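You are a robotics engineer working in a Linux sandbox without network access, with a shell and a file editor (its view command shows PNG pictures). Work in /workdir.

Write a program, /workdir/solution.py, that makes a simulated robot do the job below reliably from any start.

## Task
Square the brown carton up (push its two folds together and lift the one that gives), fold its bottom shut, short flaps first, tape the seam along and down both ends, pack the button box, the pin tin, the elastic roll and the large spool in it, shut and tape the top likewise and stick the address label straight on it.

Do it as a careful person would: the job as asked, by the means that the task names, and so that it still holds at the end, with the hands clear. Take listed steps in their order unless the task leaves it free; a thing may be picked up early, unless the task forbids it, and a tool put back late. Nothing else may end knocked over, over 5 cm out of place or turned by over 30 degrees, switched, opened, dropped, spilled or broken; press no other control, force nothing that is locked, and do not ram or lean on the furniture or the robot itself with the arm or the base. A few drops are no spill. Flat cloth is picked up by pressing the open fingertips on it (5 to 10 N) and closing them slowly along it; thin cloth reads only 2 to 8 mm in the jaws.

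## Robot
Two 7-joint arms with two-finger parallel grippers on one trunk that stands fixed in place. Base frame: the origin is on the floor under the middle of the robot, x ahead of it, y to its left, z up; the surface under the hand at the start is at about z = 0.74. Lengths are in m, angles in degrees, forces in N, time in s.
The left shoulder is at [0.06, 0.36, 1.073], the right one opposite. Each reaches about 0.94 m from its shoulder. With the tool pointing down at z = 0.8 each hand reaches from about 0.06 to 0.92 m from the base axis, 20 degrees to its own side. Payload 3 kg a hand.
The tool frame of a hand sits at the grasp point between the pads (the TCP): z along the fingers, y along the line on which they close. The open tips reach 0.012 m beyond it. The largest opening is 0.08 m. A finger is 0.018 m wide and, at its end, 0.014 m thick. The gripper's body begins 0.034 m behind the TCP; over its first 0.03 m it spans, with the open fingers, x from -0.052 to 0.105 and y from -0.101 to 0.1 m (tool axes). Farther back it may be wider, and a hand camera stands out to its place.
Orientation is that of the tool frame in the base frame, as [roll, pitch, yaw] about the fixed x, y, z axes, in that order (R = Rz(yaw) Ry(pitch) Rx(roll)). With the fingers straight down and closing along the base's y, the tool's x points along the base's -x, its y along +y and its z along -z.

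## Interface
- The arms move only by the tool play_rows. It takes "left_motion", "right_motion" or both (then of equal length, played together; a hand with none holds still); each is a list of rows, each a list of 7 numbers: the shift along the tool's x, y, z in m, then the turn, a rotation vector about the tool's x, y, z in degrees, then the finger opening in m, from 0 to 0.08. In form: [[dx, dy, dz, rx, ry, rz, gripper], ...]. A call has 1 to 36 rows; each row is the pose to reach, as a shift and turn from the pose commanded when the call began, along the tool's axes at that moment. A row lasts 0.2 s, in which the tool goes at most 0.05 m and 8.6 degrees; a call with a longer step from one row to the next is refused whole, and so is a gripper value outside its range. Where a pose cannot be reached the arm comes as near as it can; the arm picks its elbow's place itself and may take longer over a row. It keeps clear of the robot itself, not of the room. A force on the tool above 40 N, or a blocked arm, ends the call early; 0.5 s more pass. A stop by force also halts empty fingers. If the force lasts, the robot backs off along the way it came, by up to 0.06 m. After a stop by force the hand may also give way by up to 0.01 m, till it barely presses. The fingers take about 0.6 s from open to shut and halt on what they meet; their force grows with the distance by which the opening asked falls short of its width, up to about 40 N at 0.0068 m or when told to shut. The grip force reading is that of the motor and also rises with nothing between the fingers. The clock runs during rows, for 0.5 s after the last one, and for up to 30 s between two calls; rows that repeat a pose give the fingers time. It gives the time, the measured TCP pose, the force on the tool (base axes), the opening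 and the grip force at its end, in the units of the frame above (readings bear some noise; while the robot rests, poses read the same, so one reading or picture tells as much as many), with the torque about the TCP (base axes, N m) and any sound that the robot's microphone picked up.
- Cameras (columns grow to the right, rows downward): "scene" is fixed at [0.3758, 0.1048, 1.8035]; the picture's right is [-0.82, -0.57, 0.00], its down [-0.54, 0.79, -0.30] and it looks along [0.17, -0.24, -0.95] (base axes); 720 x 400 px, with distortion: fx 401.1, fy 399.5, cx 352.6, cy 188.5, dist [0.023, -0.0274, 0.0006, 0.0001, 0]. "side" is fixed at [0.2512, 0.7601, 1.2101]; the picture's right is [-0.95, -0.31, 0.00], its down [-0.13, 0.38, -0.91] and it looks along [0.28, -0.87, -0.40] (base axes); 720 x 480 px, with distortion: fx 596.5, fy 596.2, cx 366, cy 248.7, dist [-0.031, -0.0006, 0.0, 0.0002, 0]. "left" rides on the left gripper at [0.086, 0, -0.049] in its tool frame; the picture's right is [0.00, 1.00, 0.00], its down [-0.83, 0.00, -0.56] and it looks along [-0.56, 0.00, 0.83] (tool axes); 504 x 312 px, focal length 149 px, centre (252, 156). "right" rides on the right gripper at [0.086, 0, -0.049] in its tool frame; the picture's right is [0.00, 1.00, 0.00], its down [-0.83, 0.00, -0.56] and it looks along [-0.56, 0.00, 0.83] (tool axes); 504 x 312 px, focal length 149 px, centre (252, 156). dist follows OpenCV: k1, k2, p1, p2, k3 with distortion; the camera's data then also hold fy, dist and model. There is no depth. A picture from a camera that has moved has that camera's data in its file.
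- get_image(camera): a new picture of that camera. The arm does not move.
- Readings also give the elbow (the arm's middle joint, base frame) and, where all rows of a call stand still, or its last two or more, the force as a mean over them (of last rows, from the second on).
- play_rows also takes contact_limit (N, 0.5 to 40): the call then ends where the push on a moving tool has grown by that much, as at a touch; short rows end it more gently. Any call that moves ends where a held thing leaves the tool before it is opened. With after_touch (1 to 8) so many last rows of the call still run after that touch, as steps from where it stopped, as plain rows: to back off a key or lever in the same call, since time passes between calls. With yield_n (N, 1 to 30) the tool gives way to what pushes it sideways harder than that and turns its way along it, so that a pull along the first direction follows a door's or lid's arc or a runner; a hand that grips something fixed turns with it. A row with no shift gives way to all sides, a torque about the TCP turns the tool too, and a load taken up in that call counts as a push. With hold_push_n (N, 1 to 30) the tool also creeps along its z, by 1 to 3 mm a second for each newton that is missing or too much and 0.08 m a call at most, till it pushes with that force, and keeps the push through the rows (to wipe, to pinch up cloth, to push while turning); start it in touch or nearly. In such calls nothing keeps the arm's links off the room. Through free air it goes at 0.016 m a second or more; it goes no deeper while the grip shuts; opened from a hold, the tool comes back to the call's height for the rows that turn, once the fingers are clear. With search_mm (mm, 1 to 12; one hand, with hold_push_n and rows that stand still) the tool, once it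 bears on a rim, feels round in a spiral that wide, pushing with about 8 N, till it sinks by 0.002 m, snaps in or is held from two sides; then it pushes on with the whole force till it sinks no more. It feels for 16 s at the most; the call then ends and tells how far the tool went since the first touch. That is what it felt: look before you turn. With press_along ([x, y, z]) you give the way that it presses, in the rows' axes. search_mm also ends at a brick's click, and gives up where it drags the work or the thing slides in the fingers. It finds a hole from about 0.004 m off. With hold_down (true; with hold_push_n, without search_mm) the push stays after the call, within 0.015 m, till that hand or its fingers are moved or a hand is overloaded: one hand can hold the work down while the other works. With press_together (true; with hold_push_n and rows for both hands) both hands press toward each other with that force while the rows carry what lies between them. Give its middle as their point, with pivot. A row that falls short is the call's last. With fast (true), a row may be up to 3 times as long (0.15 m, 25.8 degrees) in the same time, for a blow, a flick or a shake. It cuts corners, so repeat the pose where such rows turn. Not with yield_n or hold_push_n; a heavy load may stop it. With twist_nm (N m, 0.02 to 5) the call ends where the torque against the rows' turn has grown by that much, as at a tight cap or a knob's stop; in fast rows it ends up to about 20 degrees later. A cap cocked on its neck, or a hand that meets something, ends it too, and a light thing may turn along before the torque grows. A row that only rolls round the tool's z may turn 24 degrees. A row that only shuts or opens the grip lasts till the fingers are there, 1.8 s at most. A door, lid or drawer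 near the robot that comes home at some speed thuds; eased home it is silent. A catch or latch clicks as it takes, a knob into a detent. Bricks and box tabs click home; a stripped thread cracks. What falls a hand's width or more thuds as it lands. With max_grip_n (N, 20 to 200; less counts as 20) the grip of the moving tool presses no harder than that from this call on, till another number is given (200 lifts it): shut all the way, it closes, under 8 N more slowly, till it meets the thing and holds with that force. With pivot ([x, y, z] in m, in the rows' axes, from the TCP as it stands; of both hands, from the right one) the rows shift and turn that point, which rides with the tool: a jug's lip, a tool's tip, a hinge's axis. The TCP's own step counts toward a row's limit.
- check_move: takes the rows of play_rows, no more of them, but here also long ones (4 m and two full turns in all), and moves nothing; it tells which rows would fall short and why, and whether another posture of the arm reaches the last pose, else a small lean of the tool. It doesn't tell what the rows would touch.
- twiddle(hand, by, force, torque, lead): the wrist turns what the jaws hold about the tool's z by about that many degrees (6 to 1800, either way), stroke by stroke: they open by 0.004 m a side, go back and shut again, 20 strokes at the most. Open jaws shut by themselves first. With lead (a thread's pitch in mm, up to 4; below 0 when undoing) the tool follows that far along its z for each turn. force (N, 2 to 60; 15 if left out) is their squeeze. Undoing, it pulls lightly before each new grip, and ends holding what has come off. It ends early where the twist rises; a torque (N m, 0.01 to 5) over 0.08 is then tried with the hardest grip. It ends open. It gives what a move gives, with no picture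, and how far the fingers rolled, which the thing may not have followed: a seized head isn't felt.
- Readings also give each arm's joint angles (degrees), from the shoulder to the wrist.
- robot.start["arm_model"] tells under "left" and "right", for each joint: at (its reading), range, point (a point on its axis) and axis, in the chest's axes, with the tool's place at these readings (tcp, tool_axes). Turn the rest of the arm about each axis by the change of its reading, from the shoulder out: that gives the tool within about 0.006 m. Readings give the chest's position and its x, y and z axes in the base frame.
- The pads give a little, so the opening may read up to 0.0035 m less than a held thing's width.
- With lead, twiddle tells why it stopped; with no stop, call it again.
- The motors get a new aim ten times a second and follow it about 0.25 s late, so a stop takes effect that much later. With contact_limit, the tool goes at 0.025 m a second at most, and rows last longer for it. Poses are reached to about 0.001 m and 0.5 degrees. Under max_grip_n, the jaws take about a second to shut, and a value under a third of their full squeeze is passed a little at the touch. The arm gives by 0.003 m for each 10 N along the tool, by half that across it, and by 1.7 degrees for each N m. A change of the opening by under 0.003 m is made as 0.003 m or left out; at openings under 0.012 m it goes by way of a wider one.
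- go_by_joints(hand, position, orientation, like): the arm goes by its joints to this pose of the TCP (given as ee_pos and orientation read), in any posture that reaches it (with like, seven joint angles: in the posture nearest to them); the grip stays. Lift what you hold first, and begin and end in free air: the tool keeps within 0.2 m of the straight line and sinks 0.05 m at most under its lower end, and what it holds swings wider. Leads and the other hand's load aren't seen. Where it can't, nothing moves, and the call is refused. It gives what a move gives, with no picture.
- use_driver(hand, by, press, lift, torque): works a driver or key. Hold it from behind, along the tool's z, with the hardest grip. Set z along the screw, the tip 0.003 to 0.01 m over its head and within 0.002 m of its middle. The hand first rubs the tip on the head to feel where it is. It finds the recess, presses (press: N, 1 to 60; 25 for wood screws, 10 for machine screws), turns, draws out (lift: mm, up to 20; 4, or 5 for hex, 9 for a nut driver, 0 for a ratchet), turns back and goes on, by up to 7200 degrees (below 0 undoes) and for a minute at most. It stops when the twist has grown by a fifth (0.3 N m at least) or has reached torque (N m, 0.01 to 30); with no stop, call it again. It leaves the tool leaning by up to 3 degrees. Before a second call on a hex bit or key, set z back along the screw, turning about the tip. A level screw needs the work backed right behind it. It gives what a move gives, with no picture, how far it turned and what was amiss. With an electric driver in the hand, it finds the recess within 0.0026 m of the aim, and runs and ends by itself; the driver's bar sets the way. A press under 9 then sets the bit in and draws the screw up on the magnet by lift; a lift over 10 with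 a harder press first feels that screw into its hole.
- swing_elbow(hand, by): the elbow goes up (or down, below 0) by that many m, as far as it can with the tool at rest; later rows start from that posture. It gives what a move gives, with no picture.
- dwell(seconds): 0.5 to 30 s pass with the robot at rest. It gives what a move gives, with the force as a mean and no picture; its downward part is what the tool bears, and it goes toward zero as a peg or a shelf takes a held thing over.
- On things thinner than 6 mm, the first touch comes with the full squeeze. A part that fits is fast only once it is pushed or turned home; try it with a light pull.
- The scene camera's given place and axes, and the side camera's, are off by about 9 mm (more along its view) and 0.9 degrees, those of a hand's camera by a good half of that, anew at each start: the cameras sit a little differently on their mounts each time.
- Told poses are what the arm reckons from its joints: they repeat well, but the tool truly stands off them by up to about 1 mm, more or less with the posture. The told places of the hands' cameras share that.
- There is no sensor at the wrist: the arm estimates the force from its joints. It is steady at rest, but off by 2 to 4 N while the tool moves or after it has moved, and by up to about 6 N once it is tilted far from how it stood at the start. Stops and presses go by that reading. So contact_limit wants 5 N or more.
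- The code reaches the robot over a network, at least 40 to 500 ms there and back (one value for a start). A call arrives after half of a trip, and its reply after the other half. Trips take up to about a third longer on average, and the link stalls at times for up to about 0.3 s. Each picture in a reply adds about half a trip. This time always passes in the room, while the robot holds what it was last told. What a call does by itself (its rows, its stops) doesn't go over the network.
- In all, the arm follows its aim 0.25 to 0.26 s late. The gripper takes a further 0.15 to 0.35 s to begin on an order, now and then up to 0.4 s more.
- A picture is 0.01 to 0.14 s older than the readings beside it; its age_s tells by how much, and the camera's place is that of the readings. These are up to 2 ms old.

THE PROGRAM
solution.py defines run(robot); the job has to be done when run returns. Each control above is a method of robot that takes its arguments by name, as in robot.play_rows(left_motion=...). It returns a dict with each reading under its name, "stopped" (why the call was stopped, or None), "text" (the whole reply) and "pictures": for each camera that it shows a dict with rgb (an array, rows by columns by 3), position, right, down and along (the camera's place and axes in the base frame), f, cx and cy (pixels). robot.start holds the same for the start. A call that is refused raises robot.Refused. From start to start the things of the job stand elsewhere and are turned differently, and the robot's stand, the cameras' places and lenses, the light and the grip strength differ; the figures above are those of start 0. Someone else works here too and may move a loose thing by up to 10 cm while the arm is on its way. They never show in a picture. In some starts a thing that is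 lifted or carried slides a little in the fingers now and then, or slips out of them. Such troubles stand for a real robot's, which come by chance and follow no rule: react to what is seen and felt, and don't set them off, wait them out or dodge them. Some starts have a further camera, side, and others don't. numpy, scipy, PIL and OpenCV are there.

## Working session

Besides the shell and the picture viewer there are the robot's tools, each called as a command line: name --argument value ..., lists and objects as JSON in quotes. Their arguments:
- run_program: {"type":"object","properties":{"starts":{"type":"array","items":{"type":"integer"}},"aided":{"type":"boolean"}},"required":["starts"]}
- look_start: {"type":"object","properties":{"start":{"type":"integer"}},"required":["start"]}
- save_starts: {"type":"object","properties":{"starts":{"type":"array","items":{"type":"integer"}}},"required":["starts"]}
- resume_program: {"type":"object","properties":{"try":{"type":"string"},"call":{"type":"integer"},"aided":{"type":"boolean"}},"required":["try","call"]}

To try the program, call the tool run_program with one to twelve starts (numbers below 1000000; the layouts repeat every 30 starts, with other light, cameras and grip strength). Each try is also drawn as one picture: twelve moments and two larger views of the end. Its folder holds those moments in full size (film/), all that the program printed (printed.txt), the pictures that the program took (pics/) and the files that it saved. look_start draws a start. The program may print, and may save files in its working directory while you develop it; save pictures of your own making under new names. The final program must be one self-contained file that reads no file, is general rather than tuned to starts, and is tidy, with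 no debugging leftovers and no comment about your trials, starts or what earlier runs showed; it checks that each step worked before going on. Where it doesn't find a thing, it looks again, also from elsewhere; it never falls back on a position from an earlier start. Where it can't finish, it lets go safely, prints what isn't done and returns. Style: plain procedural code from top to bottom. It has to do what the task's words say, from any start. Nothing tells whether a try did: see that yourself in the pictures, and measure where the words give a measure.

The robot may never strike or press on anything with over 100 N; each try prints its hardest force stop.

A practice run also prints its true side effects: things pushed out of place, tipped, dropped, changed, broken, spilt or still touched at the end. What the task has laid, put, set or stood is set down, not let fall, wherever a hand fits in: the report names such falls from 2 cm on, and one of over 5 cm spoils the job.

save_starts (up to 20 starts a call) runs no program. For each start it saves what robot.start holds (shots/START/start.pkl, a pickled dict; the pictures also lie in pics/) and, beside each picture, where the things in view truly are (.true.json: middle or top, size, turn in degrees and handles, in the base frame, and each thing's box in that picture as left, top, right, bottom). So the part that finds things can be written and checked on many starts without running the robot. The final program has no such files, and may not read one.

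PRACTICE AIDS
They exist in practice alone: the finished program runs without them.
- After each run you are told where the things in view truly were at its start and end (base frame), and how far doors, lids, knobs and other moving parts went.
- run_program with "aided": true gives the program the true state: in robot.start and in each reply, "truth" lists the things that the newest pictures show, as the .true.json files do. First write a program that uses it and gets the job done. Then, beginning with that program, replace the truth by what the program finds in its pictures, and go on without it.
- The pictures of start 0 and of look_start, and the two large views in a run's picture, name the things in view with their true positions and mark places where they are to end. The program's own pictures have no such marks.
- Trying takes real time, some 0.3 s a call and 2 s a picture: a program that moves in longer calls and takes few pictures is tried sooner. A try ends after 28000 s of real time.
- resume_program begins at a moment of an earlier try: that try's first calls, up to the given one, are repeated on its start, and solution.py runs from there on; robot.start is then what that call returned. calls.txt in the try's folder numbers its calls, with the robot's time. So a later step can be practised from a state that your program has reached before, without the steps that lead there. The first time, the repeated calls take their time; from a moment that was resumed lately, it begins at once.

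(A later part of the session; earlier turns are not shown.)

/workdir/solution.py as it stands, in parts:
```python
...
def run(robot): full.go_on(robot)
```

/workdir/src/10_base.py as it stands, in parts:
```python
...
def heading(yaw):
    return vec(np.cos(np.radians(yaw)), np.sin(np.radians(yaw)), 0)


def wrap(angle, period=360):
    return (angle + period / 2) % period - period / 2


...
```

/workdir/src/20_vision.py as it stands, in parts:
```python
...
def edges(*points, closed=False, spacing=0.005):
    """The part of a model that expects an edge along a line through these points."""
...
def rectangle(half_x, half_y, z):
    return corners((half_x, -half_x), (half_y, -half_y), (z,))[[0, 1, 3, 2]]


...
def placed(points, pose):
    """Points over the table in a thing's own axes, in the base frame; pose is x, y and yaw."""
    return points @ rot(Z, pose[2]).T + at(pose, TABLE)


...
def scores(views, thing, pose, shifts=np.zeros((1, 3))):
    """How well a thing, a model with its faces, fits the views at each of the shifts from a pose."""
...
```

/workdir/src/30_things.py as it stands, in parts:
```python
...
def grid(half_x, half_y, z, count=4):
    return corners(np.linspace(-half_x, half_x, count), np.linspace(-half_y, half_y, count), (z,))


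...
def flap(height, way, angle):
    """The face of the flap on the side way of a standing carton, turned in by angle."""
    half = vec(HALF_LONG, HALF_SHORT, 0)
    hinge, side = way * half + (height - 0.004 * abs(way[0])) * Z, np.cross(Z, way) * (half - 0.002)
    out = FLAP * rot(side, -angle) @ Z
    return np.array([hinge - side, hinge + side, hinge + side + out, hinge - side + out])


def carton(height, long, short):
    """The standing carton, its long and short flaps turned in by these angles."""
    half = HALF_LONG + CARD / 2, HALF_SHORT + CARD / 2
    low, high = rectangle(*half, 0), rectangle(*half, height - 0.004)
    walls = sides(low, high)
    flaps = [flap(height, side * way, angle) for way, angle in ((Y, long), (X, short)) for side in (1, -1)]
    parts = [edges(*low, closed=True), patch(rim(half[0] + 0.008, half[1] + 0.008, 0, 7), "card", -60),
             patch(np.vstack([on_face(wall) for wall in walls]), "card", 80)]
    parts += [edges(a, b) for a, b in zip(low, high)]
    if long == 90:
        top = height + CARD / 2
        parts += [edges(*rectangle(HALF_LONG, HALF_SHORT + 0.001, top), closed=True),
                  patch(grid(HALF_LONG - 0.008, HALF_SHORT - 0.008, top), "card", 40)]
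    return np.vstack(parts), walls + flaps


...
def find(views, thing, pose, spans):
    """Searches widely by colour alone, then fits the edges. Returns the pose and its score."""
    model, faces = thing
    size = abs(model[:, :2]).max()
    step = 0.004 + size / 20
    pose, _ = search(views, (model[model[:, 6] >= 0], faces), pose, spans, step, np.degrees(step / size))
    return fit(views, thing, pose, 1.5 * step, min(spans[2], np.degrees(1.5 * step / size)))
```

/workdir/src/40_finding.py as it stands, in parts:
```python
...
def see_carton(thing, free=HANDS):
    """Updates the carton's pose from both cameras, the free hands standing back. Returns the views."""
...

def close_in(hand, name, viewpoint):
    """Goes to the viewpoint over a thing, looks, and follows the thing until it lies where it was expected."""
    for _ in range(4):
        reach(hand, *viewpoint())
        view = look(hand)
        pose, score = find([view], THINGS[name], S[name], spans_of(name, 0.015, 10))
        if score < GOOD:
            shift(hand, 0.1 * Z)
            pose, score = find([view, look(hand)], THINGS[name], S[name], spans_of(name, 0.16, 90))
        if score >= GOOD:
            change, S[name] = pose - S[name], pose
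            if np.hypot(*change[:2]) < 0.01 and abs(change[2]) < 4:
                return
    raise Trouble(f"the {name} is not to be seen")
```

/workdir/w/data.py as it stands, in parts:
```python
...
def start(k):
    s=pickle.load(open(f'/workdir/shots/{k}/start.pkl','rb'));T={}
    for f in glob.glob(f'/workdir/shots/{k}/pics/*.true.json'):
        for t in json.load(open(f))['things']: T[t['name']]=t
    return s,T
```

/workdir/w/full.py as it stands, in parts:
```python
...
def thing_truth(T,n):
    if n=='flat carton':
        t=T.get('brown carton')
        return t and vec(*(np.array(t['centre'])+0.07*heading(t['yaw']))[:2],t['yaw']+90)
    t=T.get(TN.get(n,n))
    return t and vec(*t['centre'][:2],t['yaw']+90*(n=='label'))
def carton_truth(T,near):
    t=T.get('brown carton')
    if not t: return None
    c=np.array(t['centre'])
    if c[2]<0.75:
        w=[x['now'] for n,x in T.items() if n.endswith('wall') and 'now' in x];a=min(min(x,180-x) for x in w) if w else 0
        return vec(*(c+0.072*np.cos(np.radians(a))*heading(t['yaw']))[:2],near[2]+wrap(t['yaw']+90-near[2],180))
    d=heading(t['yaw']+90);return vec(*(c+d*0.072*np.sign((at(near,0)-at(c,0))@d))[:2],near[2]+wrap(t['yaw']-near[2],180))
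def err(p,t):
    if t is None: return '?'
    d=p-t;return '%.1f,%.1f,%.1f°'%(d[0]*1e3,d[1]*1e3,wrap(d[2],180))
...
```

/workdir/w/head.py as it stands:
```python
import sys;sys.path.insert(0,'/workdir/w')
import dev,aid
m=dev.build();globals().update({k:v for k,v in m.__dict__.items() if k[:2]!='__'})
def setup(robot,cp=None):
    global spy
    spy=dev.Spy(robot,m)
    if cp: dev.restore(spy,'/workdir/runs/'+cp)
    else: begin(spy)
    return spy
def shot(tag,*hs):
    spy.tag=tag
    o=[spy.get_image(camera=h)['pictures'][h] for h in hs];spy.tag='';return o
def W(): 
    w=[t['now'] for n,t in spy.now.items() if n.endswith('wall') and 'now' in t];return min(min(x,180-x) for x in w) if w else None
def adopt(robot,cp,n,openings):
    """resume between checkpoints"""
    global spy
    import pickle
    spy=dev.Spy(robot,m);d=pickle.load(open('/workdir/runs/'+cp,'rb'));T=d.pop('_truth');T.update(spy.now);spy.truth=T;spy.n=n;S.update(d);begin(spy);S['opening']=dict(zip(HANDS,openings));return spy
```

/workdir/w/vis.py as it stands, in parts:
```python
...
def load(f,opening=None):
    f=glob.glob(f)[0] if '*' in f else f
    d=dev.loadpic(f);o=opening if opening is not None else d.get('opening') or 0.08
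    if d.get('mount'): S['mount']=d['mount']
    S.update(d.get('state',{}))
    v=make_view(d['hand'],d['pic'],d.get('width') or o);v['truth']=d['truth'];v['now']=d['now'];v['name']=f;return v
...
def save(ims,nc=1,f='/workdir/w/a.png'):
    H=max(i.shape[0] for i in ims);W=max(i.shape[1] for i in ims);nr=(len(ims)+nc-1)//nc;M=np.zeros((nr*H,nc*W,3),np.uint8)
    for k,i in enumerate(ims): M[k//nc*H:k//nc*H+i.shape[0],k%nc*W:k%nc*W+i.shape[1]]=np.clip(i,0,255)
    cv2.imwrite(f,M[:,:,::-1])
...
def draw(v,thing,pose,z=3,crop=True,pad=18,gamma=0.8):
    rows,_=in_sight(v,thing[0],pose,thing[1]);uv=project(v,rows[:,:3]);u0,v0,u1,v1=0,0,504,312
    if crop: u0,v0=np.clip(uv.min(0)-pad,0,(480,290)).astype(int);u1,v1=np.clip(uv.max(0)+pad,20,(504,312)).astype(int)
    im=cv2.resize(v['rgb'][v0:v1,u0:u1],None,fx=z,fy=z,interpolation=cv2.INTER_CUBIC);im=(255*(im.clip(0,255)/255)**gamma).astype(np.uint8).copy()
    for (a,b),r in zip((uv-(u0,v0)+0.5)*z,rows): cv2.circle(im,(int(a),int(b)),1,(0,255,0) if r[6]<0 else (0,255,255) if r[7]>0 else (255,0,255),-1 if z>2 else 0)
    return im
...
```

View /workdir/w/a.png

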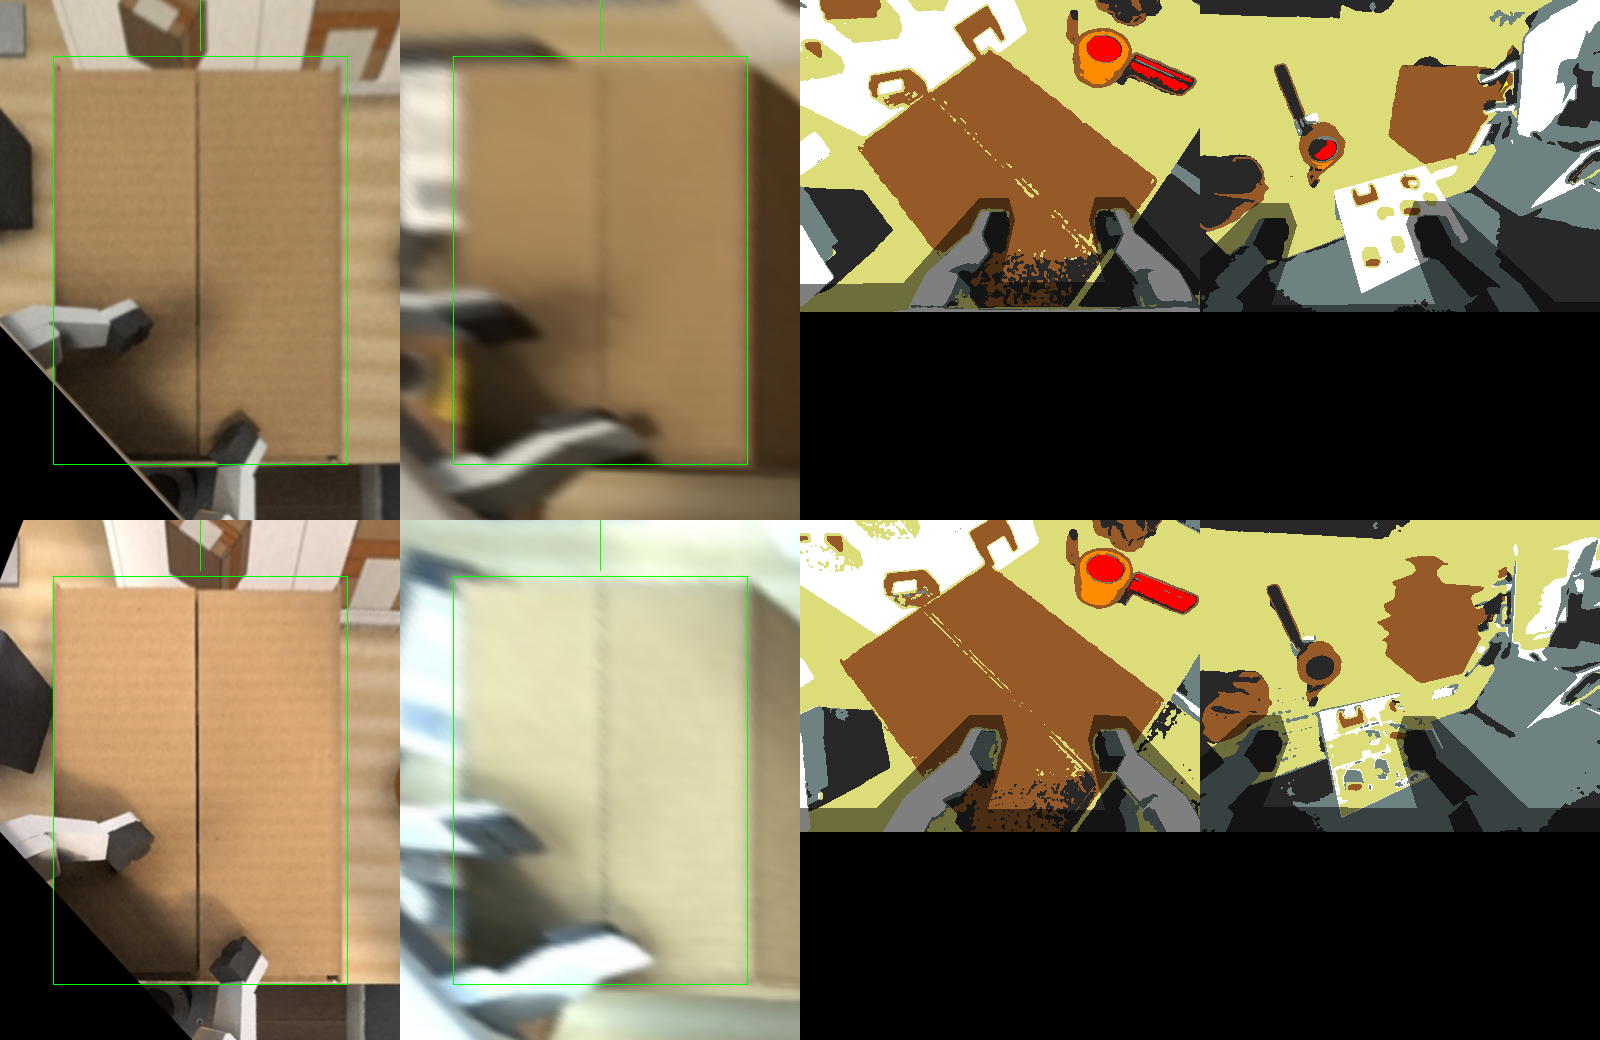

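```bash
cd /workdir/w; cat > t3.py <<'EOF'
from t1 import *
import full
def dist(P,Q): return min(-cv2.pointPolygonTest(np.float32(Q[:,:2]*1000),tuple(map(float,p[:2]*1000)),True) for p in P)
for k in range(30):
    s,T=data.start(k);o=[]
    L=full.thing_truth(T,'label')
    if L is None: print(k,'no label');continue
    F=placed(np.array([[-0.057,0.04,0],[-0.034,0.059,0],[0.086,0.059,0],[0.086,-0.059,0],[-0.034,-0.059,0],[-0.057,-0.04,0]]),L)
    K=T.get('grey cardigan')
    for n in ITEMS[:3]:
        p=full.thing_truth(T,n)
        if p is None: o.append('?');continue
        size,h,off,goal=PACKING[n];yaw=wrap(p[2]+45,180)-45 if off else -45
        c=at(p-off*heading(yaw),yaw);B=placed(np.r_[grid(0.025,0.1,0,9),grid(0.02,0.021,0)-0.09*X],c)
        o.append(f"{n.split()[-1]} F{dist(B,F):.0f}"+(f" K{dist(B,cv2.convexHull(np.float32(np.array(K['corners'])[:,:2]))[:,0]):.0f}" if K else ''))
    b=full.thing_truth(T,'board')
    print(k,' | '.join(o),' board',b,'label',L)
EOF
python3 t3.py
```

```text
0 box F215 K188 | tin F111 K75 | roll F220 K98  board [  0.514   0.213 -14.   ] label [0.719 0.07  0.   ]
1 box F153 K60 | tin F118 K131 | roll F136 K-5  board [   0.626    0.132 -107.   ] label [ 0.841  0.005 26.   ]
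2 box F-33 | tin F32 | roll F64  board [ 0.664  0.151 92.   ] label [ 0.836  0.106 11.   ]
3 box F36 K59 | tin F18 K-15 | roll F155 K124  board [ 0.522  0.248 60.   ] label [ 0.735  0.158 -5.   ]
4 box F40 K60 | tin F40 K-2 | roll F161 K123  board [ 0.578  0.074 68.   ] label [  0.797  -0.028 -13.   ]
5 box F113 K52 | tin F116 K123 | roll F99 K-6  board [   0.574    0.07  -117.   ] label [ 0.787 -0.026 -6.   ]
6 box F72 K82 | tin F60 K154 | roll F43 K20  board [  0.445   0.051 -89.   ] label [ 0.624  0.046 -5.   ]
7 box F93 | tin F71 | roll F59  board [  0.64   0.   -90.  ] label [  0.834  -0.014 -14.   ]
8 box F59 | tin F39 | roll F43  board [  0.49   0.05 -90.  ] label [ 0.645  0.021 -2.   ]
9 box F95 | tin F69 | roll F73  board [  0.64   0.05 -90.  ] label [ 0.833  0.016 14.   ]
10 box F152 K65 | tin F125 K137 | roll F136 K-1  board [   0.473    0.227 -106.   ] label [ 0.703  0.114 12.   ]
11 box F75 | tin F58 | roll F56  board [  0.543   0.151 -97.   ] label [ 0.727  0.123 28.   ]
12 box F79 | tin F63 | roll F60  board [  0.64   0.1  -90.  ] label [0.819 0.07  0.   ]
13 box F67 | tin F36 | roll F49  board None label [0.642 0.158 0.   ]
14 box F58 | tin F173 | roll F36  board [  0.529   0.083 177.   ] label [ 0.704 -0.02   2.   ]
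15 box F79 K86 | tin F63 K158 | roll F60 K25  board [  0.59   0.1  -90.  ] label [0.769 0.07  0.   ]
16 box F56 K44 | tin F153 K123 | roll F-12 K120  board [  0.552   0.19  168.   ] label [ 0.725  0.176 -5.   ]
17 box F119 K54 | tin F98 K125 | roll F103 K-7  board [   0.526    0.173 -113.   ] label [  0.708   0.047 -18.   ]
18 box F120 | tin F232 | roll F86  board [   0.558    0.224 -179.   ] label [ 0.804  0.122 22.   ]
19 box F76 K86 | tin F74 K158 | roll F30 K25  board [  0.64   0.15 -90.  ] label [  0.833   0.18  -26.   ]
20 box F50 K50 | tin F147 K122 | roll F-12 K131  board [  0.447   0.082 165.   ] label [0.619 0.07  0.   ]
21 box F73 K86 | tin F37 K158 | roll F55 K25  board [  0.54   0.   -90.  ] label [ 0.7   -0.041 12.   ]
22 box F96 | tin F87 | roll F53  board [  0.49   0.   -90.  ] label [  0.701   0.019 -28.   ]
23 box F79 | tin F63 | roll F60  board None label [0.669 0.02  0.   ]
24 box F77 | tin F180 | roll F15  board [  0.615   0.145 163.   ] label [  0.798   0.079 -11.   ]
25 box F80 K86 | tin F76 K158 | roll F53 K25  board [  0.64   0.   -90.  ] label [ 0.832 -0.006  4.   ]
26 box F182 | tin F70 | roll F103  board [0.545 0.112 2.   ] label [ 0.736  0.146 -3.   ]
27 box F94 K86 | tin F81 K158 | roll F45 K25  board [  0.54   0.05 -90.  ] label [  0.743   0.065 -10.   ]
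28 box F62 K86 | tin F45 K158 | roll F32 K25  board [  0.44   0.15 -90.  ] label [  0.609   0.158 -33.   ]
29 box F148 K117 | tin F106 K127 | roll F129 K36  board [  0.551   0.137 -85.   ] label [0.778 0.068 5.   ]
```

```bash
cd /workdir; grep -h -o -E "!! .*" runs/0[5-7]*/log.txt | sed -E 's/ C\[.*//; s/[0-9.-]+/N/g' | cut -c1-220 | sort | uniq -c | sort -rn | head -24; grep -h -B2 -A1 "left the" runs/0[5-7]*/log.txt | grep -v crease | sed -E 's/ C\[.*//' | cut -c1-260 | head -24
```

```text
     10 !! stopped in row N (left hand): the force on the tool changed by as much as was asked; the commanded pose now lies on the row's line, as far along as the tool got
      8 !! heard: rip
      7 !! left hand out of reach, approached as far as the arm can: row N (row N: joint N at its end (N is at the shoulder); short by N m and N degrees)
      5 !! heard: snap
      4 !! stopped in row N (right hand): the held thing left the tool; the commanded pose is now the measured one
      4 !! left hand out of reach, approached as far as the arm can: row N (row N: joint N, N at its end (N is at the shoulder); short by N m and N degrees)
      4 !! heard: rip, rip
      3 !! stopped in row N (left hand): the force on the tool passed its limit at N N (the readings are from after the stop); the commanded pose is now the measured one
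      2 !! right hand out of reach, approached as far as the arm can: row N (row N: the arm is stretched; short by N m and N degrees)
      2 !! heard: thud | stopped in row N (left hand): the held thing left the tool; the commanded pose is now the measured one
      2 !! heard: snap, rip
      2 !! heard: rip, rip, rip
      1 !! stopped in row N (right hand): the force on the tool passed its limit at N N (the readings are from after the stop); the commanded pose is now the measured one Wr=N Wb=N
      1 !! stopped in row N (right hand): the force on the tool passed its limit at N N (the readings are from after the stop); the commanded pose is now the measured one
      1 !! stopped in row N (right hand): the force on the tool passed its limit at N N (the readings are from after the stop) (hand on the other arm); the commanded pose is now the measured one
      1 !! stopped in row N (right hand): the force on the tool changed by as much as was asked; the commanded pose now lies on the row's line, as far along as the tool got
      1 !! right hand out of reach, approached as far as the arm can: row N (row N: the arm is stretched; short by N m and N degrees) Wr=N Wb=N
      1 !! left hand out of reach, approached as far as the arm can: row N (row N: the arm is stretched; short by N m and N degrees)
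      1 !! heard: thud | stopped in row N (right hand): the held thing left the tool; the commanded pose is now the measured one
      1 !! heard: thud
      1 !! heard: rip, snap, rip
      1 !! heard: rip, rip, rip, rip, rip
      1 !! heard: rip, rip, rip, rip
      1 !! heard: crack
--
--
#138 t=356 pack:485 L[0.555 0.159 0.764] F[0 0 2] w59.2 j[ 27 31 -4 128 5 21 90] e1.30 
#139 t=358 pack:488 L[0.554 0.159 0.784] F[0 0 0] w59.2 j[ 27 28 -5 129 5 23 90] e1.31 
#140 t=361 pack:489 L[0.533 0.072 1. ] F[1 1 2] w0.0 j[ 32 6 -1 122 0 52 60] e1.38 !! heard: thud | stopped in row 14 (left hand): the held thing left the tool; the commanded pose is now the measured one
--
#135 t=368 pack:519 L[0.552 0.158 0.771] F[ 0 -1 3] w43.5 j[ 32 30 -9 129 11 22 -4] e1.30 
#136 t=369 pack:522 L[0.552 0.158 0.791] F[-1 0 0] w43.5 j[ 33 27 -10 130 10 24 -3] e1.32 
#137 t=372 pack:525 L[0.547 0.013 0.986] F[-1 0 1] w29.9 j[ 42 14 -7 113 2 53 22] e1.36 !! heard: thud | stopped in row 14 (left hand): the held thing left the tool; the commanded pose is now the measured one
--
--
--
#231 t=610 take_gun:461 R[ 0.576 -0.542 0.789] F[ 0 0 -4] w21.8 j[-20 29 1 127 -1 25 -29] e1.31 
#232 t=614 take_gun:462 R[ 0.536 -0.542 1.081] F[0 2 0] w21.8 j[-50 33 12 93 52 127 -45] e1.29 
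#233 t=617 tape_seam:500 R[ 0.597 -0.288 1.133] F[2 2 6] w0.0 j[-33 16 19 113 73 105 5] e1.36 !! heard: thud | stopped in row 10 (right hand): the held thing left the tool; the commanded pose is now the measured one
```

```bash
cd /workdir; python3 - <<'EOF'
s=open('src/30_things.py').read()
s=s.replace("np.cross(Z, way) * (half - 0.002)","np.cross(Z, way) * (half - 0.0055)")
s=s.replace("edges(*rectangle(HALF_LONG, HALF_SHORT + 0.001, top), closed=True),","edges(*rectangle(HALF_LONG - 0.0055, HALF_SHORT, top), closed=True),\n                  edges((0.02 - HALF_LONG, 0, top), (HALF_LONG - 0.01, 0, top)),")
open('src/30_things.py','w').write(s)
s=open('src/40_finding.py').read()
s=s.replace('''def close_in(''','''def flap_angle(views, height, way, faces):
    """How far the flap on the side way is turned in, judged by its three free edges."""
    angles = np.arange(-110, 125, 3)
    fits = [scores(views, (edges(*face[[1, 2, 3, 0]]), faces + [face]), S["carton"])[0]
            for face in (flap(height, way, angle) for angle in angles)]
    return angles[np.argmax(fits)]


def close_in(''')
open('src/40_finding.py','w').write(s)
EOF
cd w; cat > t2.py <<'EOF'
from t1 import *
import full,re
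ims=[]
def flap_scores(views,height,way,faces):
    angles = np.arange(-110, 125, 3)
    return angles,np.array([scores(views, (edges(*face[[1, 2, 3, 0]]), faces + [face]), S["carton"])[0] for face in (flap(height, way, angle) for angle in angles)])
for run,states in(('080_start0',[0,0,(BOTTOM_UP,0,0),(BOTTOM_UP,0,50),(BOTTOM_UP,0,85),(BOTTOM_UP,0,85),(BOTTOM_UP,90,90)]),('080_start17',[0,0,0,(BOTTOM_UP,0,0),(BOTTOM_UP,0,50),(BOTTOM_UP,0,85),(BOTTOM_UP,0,85),(BOTTOM_UP,90,90),(BOTTOM_UP,90,90),(UPRIGHT,0,0),(UPRIGHT,-87,0)])):
    F=sorted(glob.glob(f'/workdir/runs/{run}/p*see_carton.png'));P=re.findall(r'FIND (?:flat )?carton \[(.*?)\].*span=0.03',open(f'/workdir/runs/{run}/log.txt').read())
    for i,st in enumerate(states):
        if not st: continue
        S['carton']=np.array(P[i].split(),float);S['edge']=0.39
        V=[load(f) for f in F[2*i:2*i+2]];th=carton(*st);T=V[1]['truth'];p,s=find(V,th,S['carton'],(0.03,0.03,12));S['carton']=p
        o=[]
        for k,way in enumerate((Y,-Y,X,-X)):
            faces=th[1][:4]+[f for j,f in enumerate(th[1][4:]) if j!=k]
            a,sc=flap_scores(V,st[0],way,faces);j=sc.argmax();far=sc[abs(a-a[j])>20].max();o.append(f'{a[j]}({sc[j]:.2f}/{far:.2f})')
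        print(run[-3:],st,full.err(p,full.carton_truth(T,p)),round(s,2),' '.join(o))
        if run=='080_start17' and i in(4,5,6,8,9,10): ims.append(draw(V[i%2],th,p,z=2.2,pad=60)[:420,:560])
save(ims,3)
EOF
python3 t2.py
```

```text
rt0 (0.172, 0, 0) 1.5,-1.5,-0.3° 0.6 1(0.50/0.38) -2(0.63/0.29) -2(0.58/0.30) -2(0.55/0.27)
rt0 (0.172, 0, 50) 1.9,-0.6,-0.1° 0.55 1(0.53/0.39) -2(0.61/0.31) 52(0.62/0.38) 55(0.51/0.36)
rt0 (0.172, 0, 85) 1.6,-1.1,0.0° 0.56 1(0.44/0.39) -2(0.60/0.31) 82(0.63/0.41) 82(0.65/0.41)
rt0 (0.172, 0, 85) -2.1,-0.5,-2.8° 0.63 -2(0.60/0.39) 1(0.57/0.33) 13(0.32/0.30) 85(0.35/0.34)
rt0 (0.172, 90, 90) 0.1,1.7,-0.0° 0.48 -101(0.36/0.35) 88(0.38/0.32) 91(0.51/0.34) 91(0.46/0.19)
t17 (0.172, 0, 0) 2.4,1.4,0.4° 0.51 -2(0.62/0.38) 1(0.60/0.25) 1(0.51/0.29) 1(0.62/0.27)
t17 (0.172, 0, 50) -40.9,-0.5,1.1° 0.41 46(0.39/0.36) 94(0.43/0.24) -50(0.38/0.29) 46(0.26/0.23)
t17 (0.172, 0, 85) 2.6,-3.3,-0.4° 0.49 1(0.59/0.28) 1(0.63/0.30) 88(0.58/0.41) 85(0.54/0.35)
t17 (0.172, 0, 85) -0.2,-0.6,-2.2° 0.53 -2(0.53/0.37) -2(0.51/0.31) 10(0.30/0.25) -44(0.35/0.31)
t17 (0.172, 90, 90) -6.7,-5.6,-7.8° 0.27 -95(0.36/0.33) 7(0.22/0.22) 52(0.27/0.22) 58(0.21/0.21)
t17 (0.172, 90, 90) 1.2,-0.4,-0.8° 0.51 79(0.57/0.44) 79(0.52/0.40) 91(0.60/0.42) 91(0.57/0.37)
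t17 (0.105, 0, 0) 2.9,-1.4,0.6° 0.65 1(0.55/0.33) 4(0.55/0.39) 1(0.60/0.22) 1(0.57/0.23)
t17 (0.105, -87, 0) 3.7,-0.8,0.6° 0.63 -92(0.58/0.33) -89(0.69/0.34) 1(0.57/0.42) 1(0.59/0.25)
```

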